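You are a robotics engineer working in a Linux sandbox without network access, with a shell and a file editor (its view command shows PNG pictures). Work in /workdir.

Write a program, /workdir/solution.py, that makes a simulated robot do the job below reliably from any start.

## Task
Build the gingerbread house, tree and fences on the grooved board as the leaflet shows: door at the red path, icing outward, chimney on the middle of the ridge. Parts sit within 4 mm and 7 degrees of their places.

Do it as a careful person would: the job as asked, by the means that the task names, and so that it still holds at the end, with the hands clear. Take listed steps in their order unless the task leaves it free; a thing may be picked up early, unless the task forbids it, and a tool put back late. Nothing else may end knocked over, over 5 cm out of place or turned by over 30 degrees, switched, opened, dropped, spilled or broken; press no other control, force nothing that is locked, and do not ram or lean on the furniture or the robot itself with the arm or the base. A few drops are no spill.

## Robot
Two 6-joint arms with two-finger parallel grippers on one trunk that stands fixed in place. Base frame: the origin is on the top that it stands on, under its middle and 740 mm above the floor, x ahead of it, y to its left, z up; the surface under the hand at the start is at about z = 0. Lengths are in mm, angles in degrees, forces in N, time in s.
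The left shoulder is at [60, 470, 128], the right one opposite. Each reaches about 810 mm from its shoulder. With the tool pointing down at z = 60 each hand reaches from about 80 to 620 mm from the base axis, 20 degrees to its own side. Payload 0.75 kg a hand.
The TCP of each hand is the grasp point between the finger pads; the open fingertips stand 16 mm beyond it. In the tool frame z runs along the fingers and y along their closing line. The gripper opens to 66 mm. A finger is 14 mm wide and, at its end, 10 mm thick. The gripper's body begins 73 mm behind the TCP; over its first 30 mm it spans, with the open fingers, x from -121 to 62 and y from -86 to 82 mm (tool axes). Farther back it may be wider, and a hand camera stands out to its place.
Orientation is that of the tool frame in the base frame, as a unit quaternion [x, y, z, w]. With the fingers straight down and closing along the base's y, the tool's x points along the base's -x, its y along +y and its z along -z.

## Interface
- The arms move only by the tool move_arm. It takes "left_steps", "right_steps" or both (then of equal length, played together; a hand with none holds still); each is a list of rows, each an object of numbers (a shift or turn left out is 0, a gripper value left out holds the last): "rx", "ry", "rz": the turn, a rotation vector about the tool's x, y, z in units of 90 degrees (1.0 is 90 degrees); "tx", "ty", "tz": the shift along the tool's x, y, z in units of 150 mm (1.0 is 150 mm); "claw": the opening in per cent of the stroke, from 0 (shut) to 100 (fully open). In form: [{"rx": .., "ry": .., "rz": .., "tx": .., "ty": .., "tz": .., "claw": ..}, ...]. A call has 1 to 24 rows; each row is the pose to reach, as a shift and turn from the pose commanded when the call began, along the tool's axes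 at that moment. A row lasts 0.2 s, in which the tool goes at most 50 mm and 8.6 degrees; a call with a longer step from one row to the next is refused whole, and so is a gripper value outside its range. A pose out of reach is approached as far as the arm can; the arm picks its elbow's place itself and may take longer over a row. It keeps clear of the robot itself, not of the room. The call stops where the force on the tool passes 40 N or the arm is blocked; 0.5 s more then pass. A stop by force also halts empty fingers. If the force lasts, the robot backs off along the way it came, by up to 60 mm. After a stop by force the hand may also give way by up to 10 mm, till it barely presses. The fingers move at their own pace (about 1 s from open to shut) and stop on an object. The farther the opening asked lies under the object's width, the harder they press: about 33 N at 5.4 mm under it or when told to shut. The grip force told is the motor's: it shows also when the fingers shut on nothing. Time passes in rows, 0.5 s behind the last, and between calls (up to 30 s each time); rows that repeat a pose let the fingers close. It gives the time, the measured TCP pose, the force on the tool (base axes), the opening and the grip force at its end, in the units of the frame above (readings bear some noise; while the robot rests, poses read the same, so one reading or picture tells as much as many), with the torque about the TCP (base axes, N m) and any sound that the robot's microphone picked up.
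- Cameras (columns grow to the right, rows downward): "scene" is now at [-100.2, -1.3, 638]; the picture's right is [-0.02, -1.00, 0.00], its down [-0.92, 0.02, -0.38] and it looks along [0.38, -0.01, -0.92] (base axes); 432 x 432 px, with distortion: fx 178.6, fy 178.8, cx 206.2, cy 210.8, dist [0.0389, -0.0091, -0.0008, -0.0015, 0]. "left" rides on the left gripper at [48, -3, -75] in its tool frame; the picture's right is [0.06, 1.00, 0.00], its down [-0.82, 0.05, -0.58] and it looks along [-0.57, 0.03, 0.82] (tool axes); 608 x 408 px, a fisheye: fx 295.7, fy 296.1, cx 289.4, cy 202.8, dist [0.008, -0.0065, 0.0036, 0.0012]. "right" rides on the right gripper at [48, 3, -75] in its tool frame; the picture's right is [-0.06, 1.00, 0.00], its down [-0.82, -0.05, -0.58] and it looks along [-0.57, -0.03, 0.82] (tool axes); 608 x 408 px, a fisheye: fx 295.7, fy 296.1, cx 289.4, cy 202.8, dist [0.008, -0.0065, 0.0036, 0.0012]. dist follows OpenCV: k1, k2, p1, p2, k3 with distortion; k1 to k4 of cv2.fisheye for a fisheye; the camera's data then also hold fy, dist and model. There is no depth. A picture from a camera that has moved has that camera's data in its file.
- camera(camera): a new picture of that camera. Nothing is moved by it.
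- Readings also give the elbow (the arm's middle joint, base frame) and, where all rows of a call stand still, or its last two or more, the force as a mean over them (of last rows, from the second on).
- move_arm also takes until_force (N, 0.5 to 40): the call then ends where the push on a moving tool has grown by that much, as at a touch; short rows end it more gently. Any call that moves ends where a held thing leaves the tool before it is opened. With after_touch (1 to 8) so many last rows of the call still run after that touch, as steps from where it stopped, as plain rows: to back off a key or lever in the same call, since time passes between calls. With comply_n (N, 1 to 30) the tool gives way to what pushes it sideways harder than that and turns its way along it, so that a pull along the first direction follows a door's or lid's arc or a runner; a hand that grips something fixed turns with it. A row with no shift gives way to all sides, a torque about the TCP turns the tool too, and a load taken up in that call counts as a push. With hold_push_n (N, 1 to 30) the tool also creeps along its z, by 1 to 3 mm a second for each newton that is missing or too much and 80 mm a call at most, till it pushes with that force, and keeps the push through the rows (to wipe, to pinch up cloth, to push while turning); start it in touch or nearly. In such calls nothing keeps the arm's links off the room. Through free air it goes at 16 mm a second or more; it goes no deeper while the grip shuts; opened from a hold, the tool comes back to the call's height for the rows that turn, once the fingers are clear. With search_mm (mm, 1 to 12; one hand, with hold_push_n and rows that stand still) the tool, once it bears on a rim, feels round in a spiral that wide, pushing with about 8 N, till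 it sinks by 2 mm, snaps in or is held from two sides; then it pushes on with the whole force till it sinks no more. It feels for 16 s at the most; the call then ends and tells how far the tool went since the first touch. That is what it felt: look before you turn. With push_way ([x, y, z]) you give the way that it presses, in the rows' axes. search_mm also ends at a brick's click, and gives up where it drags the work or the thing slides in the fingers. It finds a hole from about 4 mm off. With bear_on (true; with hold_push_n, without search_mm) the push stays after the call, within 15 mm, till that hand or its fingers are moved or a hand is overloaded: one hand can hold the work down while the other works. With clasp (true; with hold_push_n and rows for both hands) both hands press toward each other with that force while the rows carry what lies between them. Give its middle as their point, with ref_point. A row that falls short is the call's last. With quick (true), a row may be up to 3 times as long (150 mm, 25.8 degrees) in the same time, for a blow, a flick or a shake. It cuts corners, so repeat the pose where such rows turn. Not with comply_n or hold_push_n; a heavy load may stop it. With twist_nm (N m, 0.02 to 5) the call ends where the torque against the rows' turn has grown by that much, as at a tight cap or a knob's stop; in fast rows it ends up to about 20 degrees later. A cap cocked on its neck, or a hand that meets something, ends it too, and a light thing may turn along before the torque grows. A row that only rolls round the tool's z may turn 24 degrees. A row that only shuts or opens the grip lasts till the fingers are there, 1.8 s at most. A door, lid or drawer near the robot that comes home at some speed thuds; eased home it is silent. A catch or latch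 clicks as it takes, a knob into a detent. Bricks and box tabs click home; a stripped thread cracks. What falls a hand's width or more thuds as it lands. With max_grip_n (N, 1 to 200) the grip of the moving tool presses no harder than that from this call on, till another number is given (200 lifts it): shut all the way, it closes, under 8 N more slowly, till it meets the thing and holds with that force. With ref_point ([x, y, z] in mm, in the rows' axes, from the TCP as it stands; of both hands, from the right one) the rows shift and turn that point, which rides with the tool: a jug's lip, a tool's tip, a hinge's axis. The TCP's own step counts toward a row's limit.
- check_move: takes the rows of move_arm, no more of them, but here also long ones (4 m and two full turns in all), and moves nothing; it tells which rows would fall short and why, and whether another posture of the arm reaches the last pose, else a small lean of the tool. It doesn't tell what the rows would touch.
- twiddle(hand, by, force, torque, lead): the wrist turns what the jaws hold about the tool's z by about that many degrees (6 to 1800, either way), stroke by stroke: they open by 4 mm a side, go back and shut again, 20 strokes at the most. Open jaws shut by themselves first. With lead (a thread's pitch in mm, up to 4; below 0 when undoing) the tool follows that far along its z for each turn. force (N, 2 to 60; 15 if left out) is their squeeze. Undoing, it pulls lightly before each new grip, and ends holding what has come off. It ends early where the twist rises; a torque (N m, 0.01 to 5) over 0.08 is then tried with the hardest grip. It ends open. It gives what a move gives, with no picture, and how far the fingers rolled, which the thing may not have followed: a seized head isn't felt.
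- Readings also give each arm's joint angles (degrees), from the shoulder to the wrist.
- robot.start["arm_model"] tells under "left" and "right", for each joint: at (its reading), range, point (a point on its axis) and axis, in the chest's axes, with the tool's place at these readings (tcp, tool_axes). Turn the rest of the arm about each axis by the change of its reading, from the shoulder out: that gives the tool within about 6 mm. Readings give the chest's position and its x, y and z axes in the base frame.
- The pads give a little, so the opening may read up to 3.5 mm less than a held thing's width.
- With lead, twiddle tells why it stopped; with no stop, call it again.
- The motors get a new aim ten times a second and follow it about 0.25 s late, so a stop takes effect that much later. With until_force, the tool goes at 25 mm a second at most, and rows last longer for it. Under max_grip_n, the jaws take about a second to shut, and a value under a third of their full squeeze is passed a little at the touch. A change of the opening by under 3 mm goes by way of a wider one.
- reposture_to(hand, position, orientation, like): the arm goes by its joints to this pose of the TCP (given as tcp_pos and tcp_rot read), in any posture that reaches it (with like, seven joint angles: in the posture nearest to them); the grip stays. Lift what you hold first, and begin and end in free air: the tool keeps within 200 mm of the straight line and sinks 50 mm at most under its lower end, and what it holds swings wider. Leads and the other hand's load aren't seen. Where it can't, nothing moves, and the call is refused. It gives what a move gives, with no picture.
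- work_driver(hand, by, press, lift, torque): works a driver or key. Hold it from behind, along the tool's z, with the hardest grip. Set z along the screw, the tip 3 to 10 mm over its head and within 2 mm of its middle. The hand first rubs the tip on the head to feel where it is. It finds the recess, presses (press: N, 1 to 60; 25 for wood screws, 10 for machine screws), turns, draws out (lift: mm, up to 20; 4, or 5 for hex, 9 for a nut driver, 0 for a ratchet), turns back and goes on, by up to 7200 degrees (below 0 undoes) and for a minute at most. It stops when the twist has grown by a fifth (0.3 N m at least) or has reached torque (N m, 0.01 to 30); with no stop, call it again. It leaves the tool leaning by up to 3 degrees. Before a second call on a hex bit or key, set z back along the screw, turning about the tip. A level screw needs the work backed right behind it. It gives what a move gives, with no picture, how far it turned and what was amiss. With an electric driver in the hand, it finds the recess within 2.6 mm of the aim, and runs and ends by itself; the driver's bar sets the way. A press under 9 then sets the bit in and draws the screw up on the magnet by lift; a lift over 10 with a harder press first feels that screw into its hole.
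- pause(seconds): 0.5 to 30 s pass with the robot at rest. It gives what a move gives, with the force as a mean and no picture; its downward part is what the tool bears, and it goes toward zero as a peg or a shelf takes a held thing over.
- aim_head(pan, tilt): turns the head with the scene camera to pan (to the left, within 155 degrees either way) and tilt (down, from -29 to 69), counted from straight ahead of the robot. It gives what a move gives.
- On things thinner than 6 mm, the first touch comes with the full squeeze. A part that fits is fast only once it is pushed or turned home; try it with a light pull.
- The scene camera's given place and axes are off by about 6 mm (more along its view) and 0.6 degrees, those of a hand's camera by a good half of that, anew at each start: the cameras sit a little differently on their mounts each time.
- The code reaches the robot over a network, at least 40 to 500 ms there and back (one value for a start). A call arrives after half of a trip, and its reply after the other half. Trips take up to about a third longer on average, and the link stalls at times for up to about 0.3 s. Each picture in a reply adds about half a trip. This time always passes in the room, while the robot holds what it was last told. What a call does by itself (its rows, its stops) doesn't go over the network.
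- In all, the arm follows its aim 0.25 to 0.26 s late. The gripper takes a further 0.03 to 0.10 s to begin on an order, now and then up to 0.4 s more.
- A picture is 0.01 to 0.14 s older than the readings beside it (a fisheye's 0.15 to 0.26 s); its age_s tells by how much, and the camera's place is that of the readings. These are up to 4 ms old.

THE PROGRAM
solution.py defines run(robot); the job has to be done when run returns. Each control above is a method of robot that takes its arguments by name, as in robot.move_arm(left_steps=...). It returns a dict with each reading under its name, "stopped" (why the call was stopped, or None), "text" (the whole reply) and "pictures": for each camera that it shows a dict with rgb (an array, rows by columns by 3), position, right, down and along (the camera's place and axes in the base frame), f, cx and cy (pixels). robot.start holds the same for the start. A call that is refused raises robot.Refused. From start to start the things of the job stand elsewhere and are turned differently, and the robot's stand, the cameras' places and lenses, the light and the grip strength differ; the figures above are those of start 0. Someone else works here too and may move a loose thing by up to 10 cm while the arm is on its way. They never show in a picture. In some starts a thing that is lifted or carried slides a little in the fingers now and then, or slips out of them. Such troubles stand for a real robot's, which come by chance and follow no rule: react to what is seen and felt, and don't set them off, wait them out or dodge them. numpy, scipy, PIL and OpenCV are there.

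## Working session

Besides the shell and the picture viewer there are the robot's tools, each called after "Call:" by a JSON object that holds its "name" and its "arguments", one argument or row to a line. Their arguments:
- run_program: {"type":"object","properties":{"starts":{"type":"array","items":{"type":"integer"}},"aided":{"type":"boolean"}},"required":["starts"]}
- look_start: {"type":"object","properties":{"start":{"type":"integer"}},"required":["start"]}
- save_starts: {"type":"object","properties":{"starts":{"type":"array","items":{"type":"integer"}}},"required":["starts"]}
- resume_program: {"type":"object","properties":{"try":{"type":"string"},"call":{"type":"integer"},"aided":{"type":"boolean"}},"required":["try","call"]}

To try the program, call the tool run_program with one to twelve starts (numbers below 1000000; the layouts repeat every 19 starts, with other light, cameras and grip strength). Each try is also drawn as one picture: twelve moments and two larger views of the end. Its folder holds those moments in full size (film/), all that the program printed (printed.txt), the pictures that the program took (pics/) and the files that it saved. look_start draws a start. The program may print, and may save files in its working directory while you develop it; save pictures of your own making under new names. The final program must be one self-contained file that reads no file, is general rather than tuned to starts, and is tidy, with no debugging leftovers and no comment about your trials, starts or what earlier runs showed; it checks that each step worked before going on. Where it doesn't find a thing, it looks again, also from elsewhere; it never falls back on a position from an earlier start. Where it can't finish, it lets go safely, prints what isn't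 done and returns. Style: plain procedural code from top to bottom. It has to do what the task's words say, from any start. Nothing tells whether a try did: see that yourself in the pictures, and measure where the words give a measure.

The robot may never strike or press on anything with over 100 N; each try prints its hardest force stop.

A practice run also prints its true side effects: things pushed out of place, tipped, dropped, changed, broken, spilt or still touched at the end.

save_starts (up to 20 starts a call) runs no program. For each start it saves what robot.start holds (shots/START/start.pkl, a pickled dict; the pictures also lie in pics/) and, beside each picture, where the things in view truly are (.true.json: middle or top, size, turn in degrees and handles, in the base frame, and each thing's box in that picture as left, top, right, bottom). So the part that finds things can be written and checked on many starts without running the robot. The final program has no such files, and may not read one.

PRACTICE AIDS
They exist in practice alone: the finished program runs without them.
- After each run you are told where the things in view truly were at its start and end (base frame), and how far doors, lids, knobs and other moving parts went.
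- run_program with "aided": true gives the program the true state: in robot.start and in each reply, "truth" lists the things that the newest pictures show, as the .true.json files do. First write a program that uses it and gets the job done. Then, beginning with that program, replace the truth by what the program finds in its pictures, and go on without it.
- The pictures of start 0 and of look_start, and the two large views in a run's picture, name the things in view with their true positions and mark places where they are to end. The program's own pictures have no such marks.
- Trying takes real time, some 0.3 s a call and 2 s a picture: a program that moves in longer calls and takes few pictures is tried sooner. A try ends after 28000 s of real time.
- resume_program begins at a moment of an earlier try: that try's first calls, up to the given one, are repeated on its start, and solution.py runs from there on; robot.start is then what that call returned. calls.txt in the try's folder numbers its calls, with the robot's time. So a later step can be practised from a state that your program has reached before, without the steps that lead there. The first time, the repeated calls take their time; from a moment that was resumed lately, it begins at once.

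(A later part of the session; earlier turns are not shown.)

```bash
cd /workdir; cat src/a_math.py src/d_arms.py src/e_motion.py src/g_kit.py
```

```text
"""Builds the gingerbread house, the tree and the fences on the grooved board.

Every thing is a small prism model whose pose is fitted to the edges in the hand cameras' pictures. The board
also serves to calibrate the soft arms. One hand carries a part while the other watches it go in.
Lengths are in mm, angles in degrees; poses are 4 x 4 matrices.
"""
import contextlib
import functools
import itertools

import cv2
import numpy as np
from scipy.ndimage import map_coordinates
from scipy.optimize import least_squares
from scipy.sparse.csgraph import dijkstra
from scipy.spatial.transform import Rotation


class Trouble(Exception):
    """A step did not work."""


class Unseen(Trouble):
    """A thing was not seen where it was sought."""


# ---------------------------------------------------------------- poses and cameras


def pose(p=(0, 0, 0), R=np.eye(3)):
    T = np.eye(4)
    T[:3, :3], T[:3, 3] = R, p
    return T


def twist(v):
    """The pose of a shift v[:3] and a rotation vector v[3:]."""
    return pose(v[:3], cv2.Rodrigues(np.radians(np.array(v[3:], float)))[0])


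def untwist(T):
    return np.r_[T[:3, 3], Rotation.from_matrix(T[:3, :3]).as_rotvec(degrees=True)]


def shift(x=0.0, y=0.0, z=0.0):
    return pose((x, y, z))


def turn(x=0.0, y=0.0, z=0.0):
    return twist((0, 0, 0, x, y, z))


def inv(T):
    return pose(-T[:3, :3].T @ T[:3, 3], T[:3, :3].T)


def apply(T, points):
    return np.asarray(points, float) @ T[:3, :3].T + T[:3, 3]


def unit(v):
    return v / (np.linalg.norm(v, axis=-1, keepdims=True) + 1e-12)


def length(v):
    return np.linalg.norm(v, axis=-1)


def cross(a, b):
    return a[..., [1, 2, 0]] * b[..., [2, 0, 1]] - a[..., [2, 0, 1]] * b[..., [1, 2, 0]]


def gap(A, B):
    """Distance and angle between two poses."""
    v = untwist(inv(A) @ B)
    return np.linalg.norm(v[:3]), np.linalg.norm(v[3:])


def heading(T):
    return np.degrees(np.arctan2(T[1, 0], T[0, 0]))


def frame(p, columns):
    u, _, v = np.linalg.svd(np.array(columns, float).T)
    return pose(p, u @ v)


def camera_pose(pic):
    return frame(pic["position"], (pic["right"], pic["down"], pic["along"]))


def project(pic, X):
    """Pixels of points given in the camera's frame."""
    k = pic["dist"]
    if pic["model"] == "fisheye":
        r = np.hypot(X[..., 0], X[..., 1]) + 1e-9
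        t = np.minimum(np.arctan2(r, X[..., 2]), 1.5)
        s = t * (1 + t ** 2 * (k[0] + t ** 2 * (k[1] + t ** 2 * (k[2] + t ** 2 * k[3])))) / r
        x, y = X[..., 0] * s, X[..., 1] * s
    else:
        x0, y0 = (np.clip(X[..., i] / np.maximum(X[..., 2], 1), -1.6, 1.6) for i in (0, 1))
        r2 = x0 ** 2 + y0 ** 2
        s = 1 + r2 * (k[0] + r2 * (k[1] + r2 * k[4]))
        x = x0 * s + 2 * k[2] * x0 * y0 + k[3] * (r2 + 2 * x0 ** 2)
        y = y0 * s + 2 * k[3] * x0 * y0 + k[2] * (r2 + 2 * y0 ** 2)
    return np.stack([pic["f"] * x + pic["cx"], pic["fy"] * y + pic["cy"]], -1)


def pixel_rays(pic, uv):
    """Unit rays through pixels, in the camera's frame."""
    x, y, k = (uv[..., 0] - pic["cx"]) / pic["f"], (uv[..., 1] - pic["cy"]) / pic["fy"], pic["dist"]
    terms = k if pic["model"] == "fisheye" else (k[0], k[1], k[4], 0)
    t = d = np.hypot(x, y) + 1e-9
    for _ in range(4):
        t = d / (1 + t ** 2 * (terms[0] + t ** 2 * (terms[1] + t ** 2 * (terms[2] + t ** 2 * terms[3]))))
    t = t if pic["model"] == "fisheye" else np.arctan(t)
    return np.stack([np.sin(t) * x / d, np.sin(t) * y / d, np.cos(t)], -1)
# ---------------------------------------------------------------- arms: kinematics and calibration

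HANDS = ("left", "right")
JOINTS = [0, 1, 3, 4, 5, 6]
UPPER_ARM, FOREARM, HAND_LENGTH = np.array([59.55, 0, 300]), 300.0, 199.8
JOINT_RANGE = np.array([(-45, -45, 17, -125, 12, -171), (120, 67, 155, 125, 121, 171)], float)
DOWN = turn(y=180)
# How far the readings may be off: joint zeros, joints' give per N m of weight, the camera's mount.
ERROR_SIGMA = np.array([1.5] * 6 + [0.02, 0.1, 0.2, 1.0, 1.0, 0.02] + [2.5] * 3 + [0.4] * 3)
ARMS = {}


def chain(arm, q):
    """The tool's pose at joint angles q, and a point on each joint's axis and its direction."""
    R, p, points, axes = np.eye(3), arm["shoulder"], [], []
    links = ((0, 0, 0), UPPER_ARM, (0, 0, FOREARM * 2 / 3), (0, 0, FOREARM / 3), (0, 0, 100), (0, 0, HAND_LENGTH - 100))
    for axis, angle, link in zip(arm["axes"], np.radians(q), links):
        points.append(p)
        axes.append(R @ axis)
        R = R @ cv2.Rodrigues(axis * angle)[0]
        p = p + R @ link
    return pose(p, R), np.array(points), np.array(axes)


def solve(arm, T):
    """The joint angles for a tool pose, or for many; a pose out of reach gives an elbow out of range."""
    T, upper, offset = np.asarray(T), np.linalg.norm(UPPER_ARM), np.arctan2(UPPER_ARM[0], UPPER_ARM[2])
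    x, y, z = (T[..., :3, 3] - HAND_LENGTH * T[..., :3, 2] - arm["shoulder"]).T
    cosine = (x * x + y * y + z * z - upper ** 2 - FOREARM ** 2) / (2 * upper * FOREARM)
    fold = np.where(cosine < 1, np.arccos(cosine.clip(-1, 1)), -1)
    swing = np.arctan2(y, x)
    lean = np.arctan2(np.hypot(x, y), z) - np.arctan2(FOREARM * np.sin(fold), upper + FOREARM * np.cos(fold))
    M = Rotation.from_euler("ZY", np.stack([swing, lean + fold], -1)).inv().as_matrix() @ T[..., :3, :3]
    wrist = (np.arctan2(M[..., 1, 2], M[..., 0, 2]), np.arccos(M[..., 2, 2].clip(-1, 1)),
             np.arctan2(M[..., 2, 1], -M[..., 2, 0]))
    return np.degrees(np.stack([swing, lean - offset, fold + offset, *wrist], -1)) * arm["axes"].sum(1)


def jacobian(T, points, axes):
    return np.r_[np.radians(cross(axes, T[:3, 3] - points)).T, axes.T]


def weight_torques(arm, q):
    T, points, axes = chain(arm, q)
    middles = np.vstack([(points[1:5] + points[2:6]) / 2, apply(T, (-10, 0, -100))])
    weights = np.outer((0.8, 0.8, 0.4, 0.3, 0.7), (0, 0, -0.00981))
    return np.array([axes[i] @ cross(middles[max(i - 1, 0):] - points[i], weights[max(i - 1, 0):]).sum(0)
                     for i in range(6)])


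def bend(arm, q):
    """By how much the joints truly stand off their readings."""
    return arm["errors"][:6] + arm["errors"][6:12] * weight_torques(arm, q)


def true_tool(arm, q=None):
    q = arm["q"] if q is None else q
    return chain(arm, q + bend(arm, q))[0]


def joints_for(arm, T):
    """The readings at which the tool truly is at T."""
    q = solve(arm, T)
    return q - bend(arm, q - bend(arm, q))


def camera_mount(arm):
    return arm["mount"] @ twist(arm["errors"][12:])


def read_joints(arm, reply):
    """The joint readings, refined by the finer reading of the tool's position."""
    q = np.array(reply[arm["hand"] + "_joint angles"], float)[JOINTS]
    T, points, axes = chain(arm, q)
    J = jacobian(T, points, axes)[:3]
    return q + J.T @ np.linalg.solve(J @ J.T + 9 * np.eye(3), reply[arm["hand"] + "_tcp_pos"] - T[:3, 3])


def leeway(q):
    """By how many degrees joint angles lie within their ranges; the stretched elbow counts less."""
    return np.minimum((q - JOINT_RANGE[0]) * (1, 1, 0.4, 1, 0.5, 1), JOINT_RANGE[1] - q).min(-1)


def make_arm(robot, hand):
    start, side = robot.start, 1 if hand == "left" else -1
    given, chest = start["arm_model"][hand], frame(start["chest position"], start["chest axes"])
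    roll, pitch = (0, 0, -side), (0, 1, 0)
    return dict(robot=robot, hand=hand, side=side, other=HANDS[hand == "left"], errors=np.zeros(18), sightings=[],
                shut=False, shoulder=apply(chest, given["point"][1]),
                axes=np.array([roll, pitch, pitch, roll, pitch, roll], float),
                mount=inv(chest @ frame(given["tcp"], given["tool_axes"])) @ camera_pose(start["pictures"][hand]),
                tint=colour_cast(start["pictures"][hand]), lens=start["pictures"][hand])


def adjust(arms, board):
    """Fits the arms' errors and the board's place to all sightings; gives the board's pose and the misfit."""
    def misses(x):
        T, rows = board @ twist((x[0], x[1], 0, 0, 0, x[2])), [x[:3] / 50]
        for arm, errors in zip(arms, x[3:].reshape(-1, 18)):
            arm["errors"] = errors
            rows.append(errors / ERROR_SIGMA)
            rows += [weight @ untwist(inv(true_tool(arm, q) @ camera_mount(arm) @ seen) @ T)
                     for q, seen, weight in arm["sightings"]]
        return np.concatenate(rows)

    x = least_squares(misses, np.concatenate([np.zeros(3)] + [arm["errors"] for arm in arms]), ftol=1e-3).x
    return board @ twist((x[0], x[1], 0, 0, 0, x[2])), np.sqrt(np.mean(misses(x) ** 2))
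# ---------------------------------------------------------------- moving the soft arms

GIVE = np.array([0, 0.118, 0.102, 0.3, 0.3, 0])  # degrees of sag per N m
FRICTION = np.array([0.09, 0.16, 0.03, 0.17, 0.24, 0.11])  # degrees by which a moving joint trails
SCATTER = np.array([0.13, 0.2, 0.25, 0.13, 0.2, 0.17])  # degrees by which it stops off its aim
ROW_KEYS, ROW_UNITS = ("tx", "ty", "tz", "rx", "ry", "rz"), np.array([150, 150, 150, 90, 90, 90])
STROKE = 66.0
WORLD = {}


def slack(arm, q):
    """How far the commands must lie from the readings to bear the arm, and how much more to move a joint."""
    torques = weight_torques(arm, q)
    return -GIVE * torques, FRICTION + 0.06 * abs(torques)


def take_readings(reply, hands):
    for hand in hands:
        ARMS[hand].update(q=read_joints(ARMS[hand], reply), opening=reply[hand + "_gripper_width"])
        WORLD[hand] = node(true_tool(ARMS[hand]))


def rest_posture(arm):
    return solve(arm, shift(270, arm["side"] * 400, 320) @ DOWN)


def take_control(arm):
    """Moves the hand a little to a stated pose, so that the commanded pose is known."""
    q = arm["q"] + 2 * unit(rest_posture(arm) - arm["q"])
    T = chain(arm, q)[0]
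    take_readings(arm["robot"].reposture_to(hand=arm["hand"], position=T[:3, 3].tolist(), like=np.insert(q, 2, 0).tolist(),
                                            orientation=Rotation.from_matrix(T[:3, :3]).as_quat().tolist()), [arm["hand"]])
    arm["command"] = q


def rows_between(arm, a, b):
    """Joint commands that lead from a to b in steps that a row can take."""
    distance, angle = gap(chain(arm, a)[0], chain(arm, b)[0])
    if distance < 46 and angle < 8:
        return [b]
    return rows_between(arm, a, (a + b) / 2) + rows_between(arm, (a + b) / 2, b)


def send(arm, commands, opening=None):
    """Plays joint commands as rows."""
    steps = [q for a, b in zip([arm["command"], *commands], commands) for q in rows_between(arm, a, b)]
    claw = {} if opening is None else {"claw": float(np.clip(100 * opening / STROKE, 0, 100))}
    arm["shut"] = arm["shut"] if opening is None else opening == 0
    for first in range(0, len(steps), 24):
        back, batch = inv(chain(arm, arm["command"])[0]), steps[first:first + 24]
        rows = [dict(zip(ROW_KEYS, (untwist(back @ chain(arm, q)[0]) / ROW_UNITS).tolist()), **claw) for q in batch]
        reply = arm["robot"].move_arm(**{arm["hand"] + "_steps": rows})
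        take_readings(reply, [arm["hand"]])
        arm["command"] = batch[-1]
        if reply["stopped"] or "out of reach" in reply["text"]:
            arm["command"] = arm["q"] + (0 if reply["stopped"] else slack(arm, arm["q"])[0])
            raise Trouble(f"the {arm['hand']} arm was stopped: {reply['stopped'] or 'out of reach'}")


def set_opening(arm, opening):
    send(arm, [arm["command"]], opening)


def follow(arm, path):
    """Leads the readings along joint angles, one for each row, making up for sag and friction."""
    path = np.vstack([arm["q"], *path])
    ways = np.sign(np.diff(path, axis=0)) * (np.ptp(path, axis=0) > 0.1)
    commands = [q + sag + way * friction for q, way in zip(path[1:], ways) for sag, friction in [slack(arm, q)]]
    send(arm, commands + commands[-1:])


def eased(rows):
    """Shares of a way that would take so many rows at full speed, with a soft start and end."""
    count = int(np.ceil(min(rows + 3, np.sqrt(12 * rows) + (rows > 3) * rows)))
    middles = np.arange(max(count, 2)) + 0.5
    speeds = np.minimum(np.minimum(middles, middles[::-1]), 3)
    return np.cumsum(speeds) / speeds.sum()


def glide(arm, q):
    """Goes to joint angles on a line in joint space."""
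    start, poses = arm["q"], [chain(arm, p)[0] for p in np.linspace(arm["q"], q, 5)]
    rows = max(4 * np.max([np.divide(gap(A, B), (38, 7)) for A, B in zip(poses, poses[1:])]), abs(q - start).max() / 8)
    ends = np.linspace(start, q, 2 + int(rows / 19))
    for a, b in zip(ends, ends[1:]):
        follow(arm, [a + (b - a) * u for u in eased(rows / (len(ends) - 1))])


def reach_for(arm, T):
    q = joints_for(arm, T)
    if leeway(q) < 0:
        raise Trouble(f"a pose is out of the {arm['hand']} arm's reach")
    return q


def slide(arm, T, speed=12):
    """Goes straight to a tool pose, by so many mm a row."""
    start = true_tool(arm)
    way = untwist(inv(start) @ T)
    rows = max(length(way[:3]) / speed, length(way[3:]) / 4)
    follow(arm, [reach_for(arm, start @ twist(way * u)) for u in eased(rows)])


def shoulder_step(arm, q, point, drop):
    """The turn of the shoulder alone that lowers a point of the tool by so much."""
    T, pivots, axes = chain(arm, q)
    return np.eye(6)[1] * drop / -np.radians(cross(axes[1], apply(T, point) - pivots[1])[2])


def step_joints(arm, step):
    """Turns some joints a little, and leaves the others held by their friction."""
    if leeway(arm["q"] + step) < -1:
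        raise Trouble(f"a pose is out of the {arm['hand']} arm's reach")
    (sag, friction), way = slack(arm, arm["q"]), np.sign(step)
    strain = arm["command"] - arm["q"] - sag
    pull = np.where(way == 0, strain.clip(-0.7 * friction, 0.7 * friction),
                    way * (way * strain).clip(friction, friction + 0.5))
    send(arm, [arm["q"] + sag + pull + step * u for u in (0.3, 0.75, 1)])


def aim_error(arm, T, points):
    """How points of the tool must shift for it to be at T, and how the joints shift them; both are weighted.

    An error along the arc on which the shoulder lowers the tool counts less.
    """
    now, pivots, axes = chain(arm, arm["q"] + bend(arm, arm["q"]))
    points = np.vstack([points, (0, 0, -100), (0, 50, -100)])
    at, shares = apply(now, points), np.r_[np.ones(len(points) - 2), 0.15, 0.15][:, None]
    arc = cross(axes[1], at[0] - pivots[1])
    weights = np.array([(1, 0, 0), (0, 1, 0), (*(-arc[:2] / arc[2]).clip(-0.5, 0.5), 0.45)])
    J = np.radians(cross(axes[:, None], at[None] - pivots[:, None])) @ weights * shares
    return ((apply(T, points) - at) @ weights * shares).ravel(), J.reshape(6, -1).T


def nudge(arm, T, points):
    """A small step toward a tool pose, by those joints alone that bring the points nearer than they scatter."""
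    error, J = aim_error(arm, T, points)
    choices = []
    for used in itertools.product((0, 1), repeat=6):
        A = J * used
        step = np.linalg.solve(A.T @ A + 0.5 * np.eye(6), A.T @ error)
        choices.append((((error - A @ step) ** 2).sum() + 0.5 * (step ** 2).sum() + ((A * SCATTER) ** 2).sum() / 2, step))
    step_joints(arm, min(choices[1:], key=lambda choice: choice[0])[1])


def rock(arm):
    """Pushes the tool to and fro by the waist and then the wrist, which frees a part that binds."""
    base = arm["command"]
    send(arm, [base + np.eye(6)[joint] * angle * share for joint, angle in ((0, 1.0), (4, 0.9))
               for share in (1, 1, -1, -1, 0)] + [base])


def settle(arm, T, points, tolerance):
    """Brings points of the tool to where they lie with the tool at T; tells how far off they stay."""
    for tries in range(9, -1, -1):
        error = length(aim_error(arm, T, points)[0].reshape(-1, 3)).max()
        if error < tolerance * (1 if tries > 3 else 1.4) or not tries:
            return error
        if error > 6:
            slide(arm, T)
        else:
            nudge(arm, T, points)
# ---------------------------------------------------------------- the kit

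# How far a pose may be off what is believed, along and about its own axes.
LOOSE_SIGMA = np.array([3, 3, 1.5, 0.4, 0.4, 1.5])
UNCALIBRATED_SIGMA = np.array([15, 15, 15, 5, 5, 7.5])
SEATED_SIGMA = np.array([0.8, 0.4, 0.4, 1.2, 0.3, 0.3])
SETTLING_SIGMA = np.array([1.5, 1.5, 1.5, 2, 1.5, 1.5])
GRIP_SIGMA = np.array([3, 0.6, 3, 1, 4, 0.7])
KNOB_SIGMA = np.array([2, 1, 2, 3, 4, 3])
HAND_SIGMA = np.array([2, 2, 2, 0.4, 0.4, 0.4])
# Where to start a fit anew if a part may have slid in the fingers, a thing been shoved or a hand strayed.
SLIDES = ((0, 0, 0, 0, 10, 0), (0, 0, 9, 0, 0, 0), (9, 0, 0, 0, 0, 0), (0, 0, 0, 0, 22, 0))
SHOVES = ((11, 0, 0, 0, 0, 0), (0, 11, 0, 0, 0, 0))
STRAYS = ((0, 4, 0, 0, 0, 0), (0, 8, 0, 0, 0, 0))
HOUSE = shift(-40, 25, -14)
ROOF = shift(0, -60.4, 63.5) @ turn(x=SLOPE - 90) @ shift(y=-THICK / 2)
GABLES = ("door gable", "window gable")
# How a part goes in: the height over its place at which it is clear of all, the heights at which slots begin to
# mesh, the parts that it meshes with, and how far toward its back it is aimed.
INTO_GROOVE = (34, (14,), (), 0)
INTO_GABLES = (96, (71, 41.5, 27.7), GABLES, 0.6)
INTO_TREE = (78, (56.2, 29), ("lower tree",), 0)
LAID_ON = (36, (0,), (), 0)
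# In the leaflet's order: the model, the rack and the place in it, the place on the board, and how it goes in.
PARTS = {
    "door gable": ("door gable", "wall rack", (0, 28, -12), HOUSE @ shift(y=-45), *INTO_GROOVE),
    "window gable": ("window gable", "wall rack", (0, 84, -12), HOUSE @ turn(z=180) @ shift(y=-45), *INTO_GROOVE),
    "first wall": ("wall", "wall rack", (0, -28, -12), HOUSE @ turn(z=-90) @ shift(0, -42, 14), *INTO_GABLES),
    "second wall": ("wall", "wall rack", (0, -84, -12), HOUSE @ turn(z=90) @ shift(0, -42, 14), *INTO_GABLES),
    "first roof": ("roof", "roof rack", (-28, 26, -12), HOUSE @ turn(z=-90) @ ROOF, *LAID_ON),
    "second roof": ("roof", "roof rack", (-28, 88, -12), HOUSE @ turn(z=90) @ ROOF, *LAID_ON),
    "chimney": ("chimney", None, None, HOUSE @ shift(z=129.4), *LAID_ON),
    "lower tree": ("lower tree", "roof rack", (-50, -34, -12), shift(92, 35, -14), *INTO_GROOVE),
    "upper tree": ("upper tree", "roof rack", (50, -34, -8), shift(92, 35) @ turn(z=90), *INTO_TREE),
    "first fence": ("fence", "roof rack", (-50, -84, -12), shift(-100, -76, -14), *INTO_GROOVE),
    "second fence": ("fence", "roof rack", (50, -84, -12), shift(20, -76, -14), *INTO_GROOVE),
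}
RACKS = ("roof rack", "wall rack")
SAME_BOTH_WAYS = ("chimney", "upper tree")
# How the things that stand on the table may lie, and the colour by which they are sought.
LOOSE = {
    "board": ([shift(z=20)], "red"),
    "roof rack": ([shift(z=18)], "wood"),
    "wall rack": ([shift(z=18)], "wood"),
    "leaflet": ([np.eye(4)], "plain"),
    "heap": ([np.eye(4)], "cloth"),
    "chimney": ([np.eye(4), shift(z=10.8) @ turn(x=88.8), shift(z=18) @ turn(y=88.8)], "ginger"),
}


def goals_of(name):
    return [PARTS[name][3] @ flip for flip in FLIPS[:1 + (name in SAME_BOTH_WAYS)]]
```

```bash
cd /workdir; cat runs/021_start45/printed.txt; wc -l runs/021_start45/log.txt; cat dev/hooks.py; sed -n 1,207p src/b_models.py
```

```text
Not done: second wall, first roof, second roof, chimney, lower tree, upper tree, first fence, second fence
152 runs/021_start45/log.txt
# ---- development logging (not part of the final program)
import time as _time, pickle as _pickle, os as _os, traceback as _tb
_LOG = open('log.txt', 'w'); _S = dict(t=0.0, n=0, calls=0, truth=None, t0=_time.process_time())
np.set_printoptions(suppress=True, linewidth=200, precision=1)
def _log(*a):
    print('[%d t%.0f c%.0f]' % (_S['calls'], _S['t'], _time.process_time() - _S['t0']), *a, file=_LOG, flush=True)
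def _light(nodes):
    return {k: {**{a: b for a, b in n.items() if a != 'shape'}, 'shape': next((m for m, s in MODELS.items() if s is n['shape']), None)} for k, n in nodes.items()}
class _Robot:
    def __init__(s, r): s.r, s.start, s.Refused = r, r.start, r.Refused
    def __getattr__(s, k):
        def call(**kw):
            rep = getattr(s.r, k)(**kw); _S['calls'] += 1; _S['t'] = rep.get('t', _S['t'])
            if k == 'camera': _S.setdefault('pics', []).append(_S['calls'])
            if rep.get('truth'): _S['truth'] = rep['truth']; _S.setdefault('truths', []).append((_S['calls'], rep['truth']))
            if rep.get('stopped'): _log('STOPPED', rep['stopped'], '|', rep['text'][:300].replace('\n', ' '))
            elif k != 'camera':
                extra = [l for l in rep['text'].split('\n') if any(w in l.lower() for w in ('sound', 'thud', 'short', 'crack', 'click', 'slid', 'slip'))]
                if extra:
                    _log('TEXT', extra); _pickle.dump(dict(kw=kw, rep={a: b for a, b in rep.items() if a != 'pictures'}, arms={h: {k: v for k, v in x.items() if k not in ('robot', 'lens')} for h, x in ARMS.items()}), open('text%04d.pkl' % _S['calls'], 'wb'))
            return rep
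        return call
def _wrap(name, show=None, before=True):
    f = globals()[name]
    def g(*a, **k):
        args = ' '.join(x['hand'] if isinstance(x, dict) and 'side' in x else x for x in a if isinstance(x, str) or isinstance(x, dict) and 'side' in x)
        if before: _log(name, args)
        try: r = f(*a, **k)
        except Trouble as e:
            if not getattr(e, 'logged', 0): _log('TROUBLE in', name, args, ':', e); e.logged = 1
            raise
        if show: _log(' ', name, args, '->', show(r, *a))
        return r
    globals()[name] = g
_best_fit, _fit = best_fit, fit
def fit(*a, **k):
    r = _fit(*a, **k); _S.setdefault('fits', []).append(r); return r
def best_fit(views, tracked, *a, **k):
    _S['n'] += 1; _S['fits'] = []; r = None
    try:
        r = _best_fit(views, tracked, *a, **k); return r
    finally:
        n = r or _S['fits'][0]
        moved = {k: untwist(inv(WORLD[k]['T']) @ n[k]['T']) for k in n if k in WORLD and (k in ('grip', 'left', 'right') or k.endswith('spot') or k == tracked[0])}
        _log('  fit#%d' % _S['n'], 'OK' if r else 'FAIL', 'x%d' % len(_S['fits']), '+'.join(v[0] for v in views), ' '.join('%s %d/%d' % (''.join(w[:2] for w in k.split()), n[k]['matched'], n[k]['shown']) for k in tracked),
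             '|', ' '.join('%s%s' % (k, v) for k, v in moved.items() if abs(v).max() > 0.05))
        _pickle.dump(dict(before=_light(WORLD), after=_light(n), tracked=tracked, truth=_S['truth'], calls=dict(zip(views, _S['pics'][-len(views):])),
                          ranges={k: cv2.imencode('.png', v['range'].astype('u2'))[1] for k, v in views.items()}, tints={h: a['tint'] for h, a in ARMS.items()}), open('fit%03d.pkl' % _S['n'], 'wb'))
for _n in ('pick', 'hand_over', 'place', 'look_closely', 'calibrate', 'let_go', 'retreat', 'recover', 'find', 'check_on', 'check_grip', 'inspect', 'give_up', 'unseat'):
    if _n in globals(): _wrap(_n)
_wrap('survey', lambda r, names: ' '.join('%s %s %.0f' % (n, placed_at(WORLD, n)[:2, 3].round(), heading(placed_at(WORLD, n))) for n in names), False)
_wrap('adjust', lambda r, *a: 'misfit %.2f board %s %.1f' % (r[1], r[0][:2, 3], heading(r[0])), False)
_mis = misplacement
def misplacement(n, g):
    r = _mis(n, g); s = '%s %.1f mm %.1f deg %s' % (n, *r, untwist(inv(placed_at(WORLD, 'board') @ g) @ placed_at(WORLD, n)))
    if s != _S.get('mis'): _log('  misplacement', s)
    _S['mis'] = s
    return r
_wrap('viewpoints', lambda r, *a: [(round(float(e), 2), round(float(c), 1)) for e, c, q in r[:3]], False)
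_wrap('plan_carry', lambda r, *a: '%s cost %.1f %s tcp %s z %s' % (r['hand'], r['cost'], 'goal' if 'goal' in r else 'relay', r['grasp']['T'][:3, 3], r['grasp']['T'][:3, 2]), False)
_settle = settle
def settle(*a):
    c = _S['calls']; r = _settle(*a)
    if _S['calls'] > c: _log('    settle %.1f in %d' % (r, _S['calls'] - c))
    return r
_rock = rock
def rock(arm): _S['rocks'] = _S.get('rocks', 0) + 1; _rock(arm)
_wrap('sink', lambda r, arm, n, T, *a: '%s %s rocks %d' % (r, untwist(inv(T @ in_hand(n)) @ true_tool(arm) @ in_hand(n)), _S.pop('rocks', 0)), False)
_wrap('watch_place', lambda r, *a: len(r), False)
_wrap('set_opening', lambda r, arm, o: '%.1f reads %.1f' % (o, arm['opening']), False)
def print(*a, _p=print, **k):
    if 'file' in k: return _p(*a, **k)
    _log('PRINT', *a, *([' < '.join(f.name for f in _tb.extract_tb(a[0].__traceback__)[::-1] if f.name not in ('g', 'call', '_answer'))] if isinstance(a[0], Exception) else []))
    if not isinstance(a[0], Exception): _p(*a)
_carry_on = carry_on
def carry_on(name, *a):
    _pickle.dump(dict(world=_light(WORLD), arms={h: {k: v for k, v in x.items() if k not in ('robot', 'lens')} for h, x in ARMS.items()}, calls=_S['calls']), open('state%04d.pkl' % _S['calls'], 'wb'))
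    return _carry_on(name, *a)
_run = run
def run(robot):
    try: _run(_Robot(robot)); _S['r'] = robot.camera(camera='scene'); _S.setdefault('truths', []).append((_S['calls'] + 1, _S['r'].get('truth')))
    except Exception as e:
        _log('CRASH', repr(e), ' < '.join('%s:%d' % (f.name, f.lineno) for f in _tb.extract_tb(e.__traceback__)[::-1] if f.name != 'g')); print('CRASH', repr(e))
        _pickle.dump(dict(world=_light(WORLD), arms={h: {k: v for k, v in x.items() if k not in ('robot', 'lens')} for h, x in ARMS.items()}, calls=_S['calls']), open('state_end.pkl', 'wb'))
    _log('END', *(a['errors'][:6] for h, a in ARMS.items())); _pickle.dump(_S.get('truths'), open('truths.pkl', 'wb'))
# ---------------------------------------------------------------- models
# A plate's frame has its origin in the middle of the lower edge, z up and the icing toward -y.

KINDS = ("ginger", "green", "wood", "cloth", "icing", "red", "white", "groove", "chamfer", "iced", "plain")
THICK = 7.0
UPRIGHT = turn(x=90)
GROOVES = ((-40, -20, 72.7), (-40, 70, 72.7), (-100, -76, 25.7), (20, -76, 25.7), (92, 35, 12.7))
GROOVE_HALF, CHAMFER = 3.85, 2.0
SLOPE = 51.3
HALF_OUTLINES = {
    "gable": [(70.5, 0), (72, 1.5), (72, 68.7), (69, 70.7), (60.4, 63.5), (46.1, 81.3), (46.1, 41.7), (37.9, 41.7),
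              (37.9, 83.5), (35.9, 85.3), (35.9, 94.1), (0, 138.9)],
    "wall": [(38.9, 0), (40.9, 2), (40.9, 28), (49.1, 28), (49.1, 2), (51.1, 0), (62.5, 0), (62.5, 55.8)],
    "roof": [(62, 0), (62, 92.8)],
    "fence": [(23.5, 0), (25, 1.5), (25, 14), (34, 14), (34, 42), (27, 48.8), (20, 42), (20, 35.8), (16, 35.8),
              (16, 42), (9, 48.8), (2, 42), (2, 35.8)],
    "lower": [(10.5, 0), (12, 1.5), (12, 22), (32, 22), (17, 46), (26, 46), (12, 70.2), (6.1, 70.2), (4.1, 68.2),
              (4.1, 45)],
    "upper": [(4.1, 30.7), (4.1, 2), (6.1, 0), (12, 0), (12, 8), (32, 8), (17, 32), (26, 32), (12, 56.2), (18, 56.2),
              (0, 86)],
    "chimney": [(0, 22), (17.4, 0), (18, 0), (18, 48.7)],
}
DOOR = [(-13.5, 15.3), (13.5, 15.3)] + [(13.5 * np.cos(a), 43.5 + 13.5 * np.sin(a)) for a in np.linspace(0, np.pi, 9)]
PAGE = shift(y=-97) @ turn(x=63.2)  # the leaflet's printed side, and the middles of the dark pictures on it
PICTURES = np.array([(-60, 235), (38, 235), (138, 233), (-152, 120), (-58, 143), (38, 143), (132, 140), (-107, 62), (83, 60)])
KNOB_AT, KNOB_RADIUS, KNOB_HEIGHT = 46.5, 9.0, 18.0


def mirrored(half):
    return list(half) + [(-x, z) for x, z in half[::-1] if x]


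def rectangle(x0, x1, y0, y1):
    return [(x0, y0), (x1, y0), (x1, y1), (x0, y1)]


def circle(radius, y=0.0):
    return [(radius * np.cos(a), y + radius * np.sin(a)) for a in np.arange(12) * np.pi / 6]


def prism(outline, z0, z1, colour, at=np.eye(4), hole=None, tracked=True):
    """An anticlockwise outline in the x-y plane of the frame `at`, drawn out from z0 to z1."""
    loops = [np.array(outline, float)] + ([np.array(hole, float)[::-1]] if hole else [])
    a, b = np.vstack(loops), np.vstack([np.roll(loop, -1, 0) for loop in loops])
    return dict(loops=loops, a=a, b=b, low=np.r_[a.min(0), z0], high=np.r_[a.max(0), z1], at=at, colour=colour,
                tracked=tracked)


def edge_samples(a, b, face, side, kind, spacing):
    """Rows of point, direction, the normals of the two faces that meet there, and the kind of edge."""
    a, b = np.array(a, float), np.array(b, float)
    span, way = length(b - a) - 2, unit(b - a)
    count = max(1, int(span / spacing)) * (span > 1.5)
    return [np.r_[a + way * (1 + (i + 0.5) * span / count), way, face, side, KINDS.index(kind)] for i in range(count)]


def prism_edges(pr, spacing):
    rows, z0, z1 = [], pr["low"][2], pr["high"][2]
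    for loop in pr["loops"]:
        ways = unit(np.roll(loop, -1, 0) - loop)
        normals = np.c_[ways[:, 1], -ways[:, 0], np.zeros(len(loop))]
        for i, (a, b) in enumerate(zip(loop, np.roll(loop, -1, 0))):
            rows += edge_samples((*a, z1), (*b, z1), (0, 0, 1), normals[i], pr["colour"], spacing)
            rows += edge_samples((*a, z0), (*b, z0), (0, 0, -1), normals[i], pr["colour"], spacing)
            if np.cross(normals[i - 1], normals[i])[2] > 0:
                rows += edge_samples((*a, z0), (*a, z1), normals[i - 1], normals[i], pr["colour"], spacing)
    rows = np.array(rows)
    rows[:, :3] = apply(pr["at"], rows[:, :3])
    for i in (3, 6, 9):
        rows[:, i:i + 3] = rows[:, i:i + 3] @ pr["at"][:3, :3].T
    return rows


def inside_outline(pr, xy):
    a, b, x, y = pr["a"], pr["b"], xy[:, :1], xy[:, 1:2]
    spans = (a[:, 1] > y) != (b[:, 1] > y)
    cut = a[:, 0] + (y - a[:, 1]) * (b[:, 0] - a[:, 0]) / (b[:, 1] - a[:, 1] + 1e-12)
    return (spans & (x < cut)).sum(1) % 2 == 1


def surface_points(pr, spacing):
    rim = np.vstack([np.linspace(a, b, int(length(b - a) / spacing) + 1, endpoint=False)
                     for a, b in zip(pr["a"], pr["b"])])
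    x, y, z = (np.linspace(a, b, int((b - a) / spacing / 2) + 2) for a, b in zip(pr["low"], pr["high"]))
    face = np.array(list(itertools.product(x, y)))
    layers = [(rim, level) for level in z] + [(face[inside_outline(pr, face)], level) for level in z[[0, -1]]]
    return apply(pr["at"], np.vstack([np.c_[xy, np.full(len(xy), level)] for xy, level in layers]))


def model(prisms, spacing=2.5, marks=(), paint=(), trim=()):
    """A thing's prisms, the samples of its edges that are sought in pictures, and points on its surface.

    Paint only gives a colour, and trim only hides what lies behind it.
    """
    edges = [prism_edges(pr, spacing) for pr in prisms if pr["tracked"]] + ([np.array(marks)] if marks else [])
    points = np.vstack([surface_points(pr, 1.6 * spacing) for pr in prisms])
    return dict(prisms=[*prisms, *trim], paint=list(paint), edges=np.vstack(edges), points=points,
                box=np.array([points.min(0), points.max(0)]))


def plate(name, colour="ginger", hole=None, extra=(), trim=()):
    slab = prism(mirrored(HALF_OUTLINES[name]), -THICK / 2, THICK / 2, colour, UPRIGHT, hole)
    return model([slab, *extra], trim=trim)


def board_model():
    marks, up = [], np.array([0, 0, 1.0])

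    def ring(corners, z, kind):
        for a, b in zip(corners, corners[1:] + corners[:1]):
            out = unit(np.array([b[1] - a[1], a[0] - b[0], 0.0]))
            sloped = unit(up - out)
            face, side = {"red": (up, out), "chamfer": (up, sloped), "groove": (sloped, -out)}[kind]
            marks.extend(edge_samples((*a, z), (*b, z), face, side, kind, 4))

    path = rectangle(-55, -25, -99, -27)
    ring(path, 0.2, "red")
    for x, y, half in GROOVES:
        ring(rectangle(x - half, x + half, y - GROOVE_HALF, y + GROOVE_HALF), -CHAMFER, "groove")
        w, h = half + CHAMFER, GROOVE_HALF + CHAMFER
        ring(rectangle(x - w, x + w, y - h, y + h), 0, "chamfer")
    return model([prism(rectangle(-140, 140, -100, 100), -20, 0, "white")], 4, marks, [prism(path, 0, 0.2, "red")])


def make_models():
    knob = prism(circle(KNOB_RADIUS, KNOB_AT), THICK / 2, THICK / 2 + KNOB_HEIGHT, "red", UPRIGHT, tracked=False)
    stack = prism(mirrored(HALF_OUTLINES["chimney"]), -10.8, 10.8, "ginger", UPRIGHT)
    lattice = prism(rectangle(-57, 57, 5, 87), THICK / 2, THICK / 2 + 2.3, "iced", UPRIGHT)
    cap = prism(rectangle(-19, 19, -11.8, 11.8), 49.2, 52.6, "icing")
    return {
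        "board": board_model(),
        "wall rack": model([prism(rectangle(-85, 85, -105, 105), -18, 0, "wood")], 4),
        "roof rack": model([prism(rectangle(-100, 100, -105, 105), -18, 0, "wood")], 4),
        "door gable": plate("gable", hole=DOOR), "window gable": plate("gable", hole=circle(11.5, 50)),
        "wall": plate("wall"), "roof": plate("roof", extra=[knob], trim=[lattice]), "fence": plate("fence"),
        "lower tree": plate("lower", "green"), "upper tree": plate("upper", "green"),
        "chimney": model([stack, cap], 2),
        "leaflet": model([prism([(-97, 0), (97, 0), (37, 265)], -210, 210, "plain", turn(z=90) @ UPRIGHT)], 7,
                         paint=[prism(circle(42), 0, 4, "iced", PAGE @ shift(*spot)) for spot in PICTURES]),
        "heap": model([prism(circle(100), 0, 60, "cloth"), prism(circle(60), 60, 135, "cloth")], 9),
    }


MODELS = make_models()


def cast(pr, T, eye, rays):
    """How far each ray from `eye` goes to a prism of a thing at T (inf where it misses)."""
    back = inv(T @ pr["at"])
    o, d = apply(back, eye), rays @ back[:3, :3].T + 1e-9
    t0, t1 = (pr["low"] - o) / d, (pr["high"] - o) / d
    near, far = np.minimum(t0, t1), np.maximum(t0, t1)
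    result = np.full(len(rays), np.inf)
    m = np.flatnonzero(np.maximum(near.max(1), 0) < far.min(1))
    if len(m):
        d, enter, leave = d[m], near[m, 2], far[m, 2]
        on_cap = inside_outline(pr, o[:2] + d[:, :2] * enter[:, None]) & (enter > 0)
        e, w = pr["b"] - pr["a"], pr["a"] - o[:2]
        det = d[:, :1] * e[:, 1] - d[:, 1:2] * e[:, 0] + 1e-12
        t = (w[:, 0] * e[:, 1] - w[:, 1] * e[:, 0]) / det
        s = (w[:, 0] * d[:, 1:2] - w[:, 1] * d[:, :1]) / det
        t[(s < 0) | (s > 1) | (t < np.maximum(enter, 0)[:, None]) | (t > leave[:, None])] = np.inf
        result[m] = np.where(on_cap, enter, t.min(1))
    return result


def first_hits(things, eye, rays, painted=False):
    """Depth and colour index of what each ray meets first, among (model, pose) pairs."""
    depth, colour = np.full(len(rays), np.inf), np.full(len(rays), -1)
    for shape, T in things:
        for pr in shape["prisms"] + shape["paint"] * painted:
            t = cast(pr, T, eye, rays)
            colour[t < depth] = KINDS.index(pr["colour"])
            depth = np.minimum(depth, t)
    return depth, colour


# A finger's half width and thickness along the tool's z, and the boxes of the hand's body, in the tool's frame.
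FINGER_Z = np.array([-73, -62, -50, -40, -30, -20, -10, 0, 8, 16.0])
FINGER_WIDE = np.array([20, 27, 28, 24, 20.3, 16.5, 13.8, 11, 8.8, 6.5])
FINGER_THICK = np.array([27, 27, 27, 26, 23.5, 20, 16, 12, 10, 8.0])
BODY = np.array([((-22, -86, -103), (22, 86, -73)), ((-36, -38, -215), (34, 38, -78)),
                 ((-121, -23, -147), (-36, 23, -87)), ((34, -12, -90), (62, 12, -61))], float)


def corners(box):
    return np.array(list(itertools.product(*np.transpose(box))))


def finger_boxes(opening):
    """Both fingers as stacks of eight-cornered slices, in the tool's frame."""
    return [np.array([(sx * FINGER_WIDE[k], side * (opening / 2 + out * FINGER_THICK[k]), FINGER_Z[k])
                      for k in (i, i + 1) for sx in (-1, 1) for out in (0, 1)])
            for side in (-1, 1) for i in range(len(FINGER_Z) - 1)]


def box_distance(box, P):
    return length(np.maximum(np.maximum(box[0] - P, P - box[1]), 0))


def hand_distance(P, opening):
    """How far points, given in the tool's frame, lie from the fingers and the body of the hand."""
    x, y, z = abs(P[:, 0]), abs(P[:, 1]) - opening / 2, P[:, 2]
    outside = np.c_[0.95 * (x - np.interp(z, FINGER_Z, FINGER_WIDE)),
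                    np.maximum(-y, 0.95 * (y - np.interp(z, FINGER_Z, FINGER_THICK))),
                    np.maximum(z - FINGER_Z[-1], FINGER_Z[0] - z)]
    return np.min([length(np.maximum(outside, 0))] + [box_distance(box, P) for box in BODY], 0)
```

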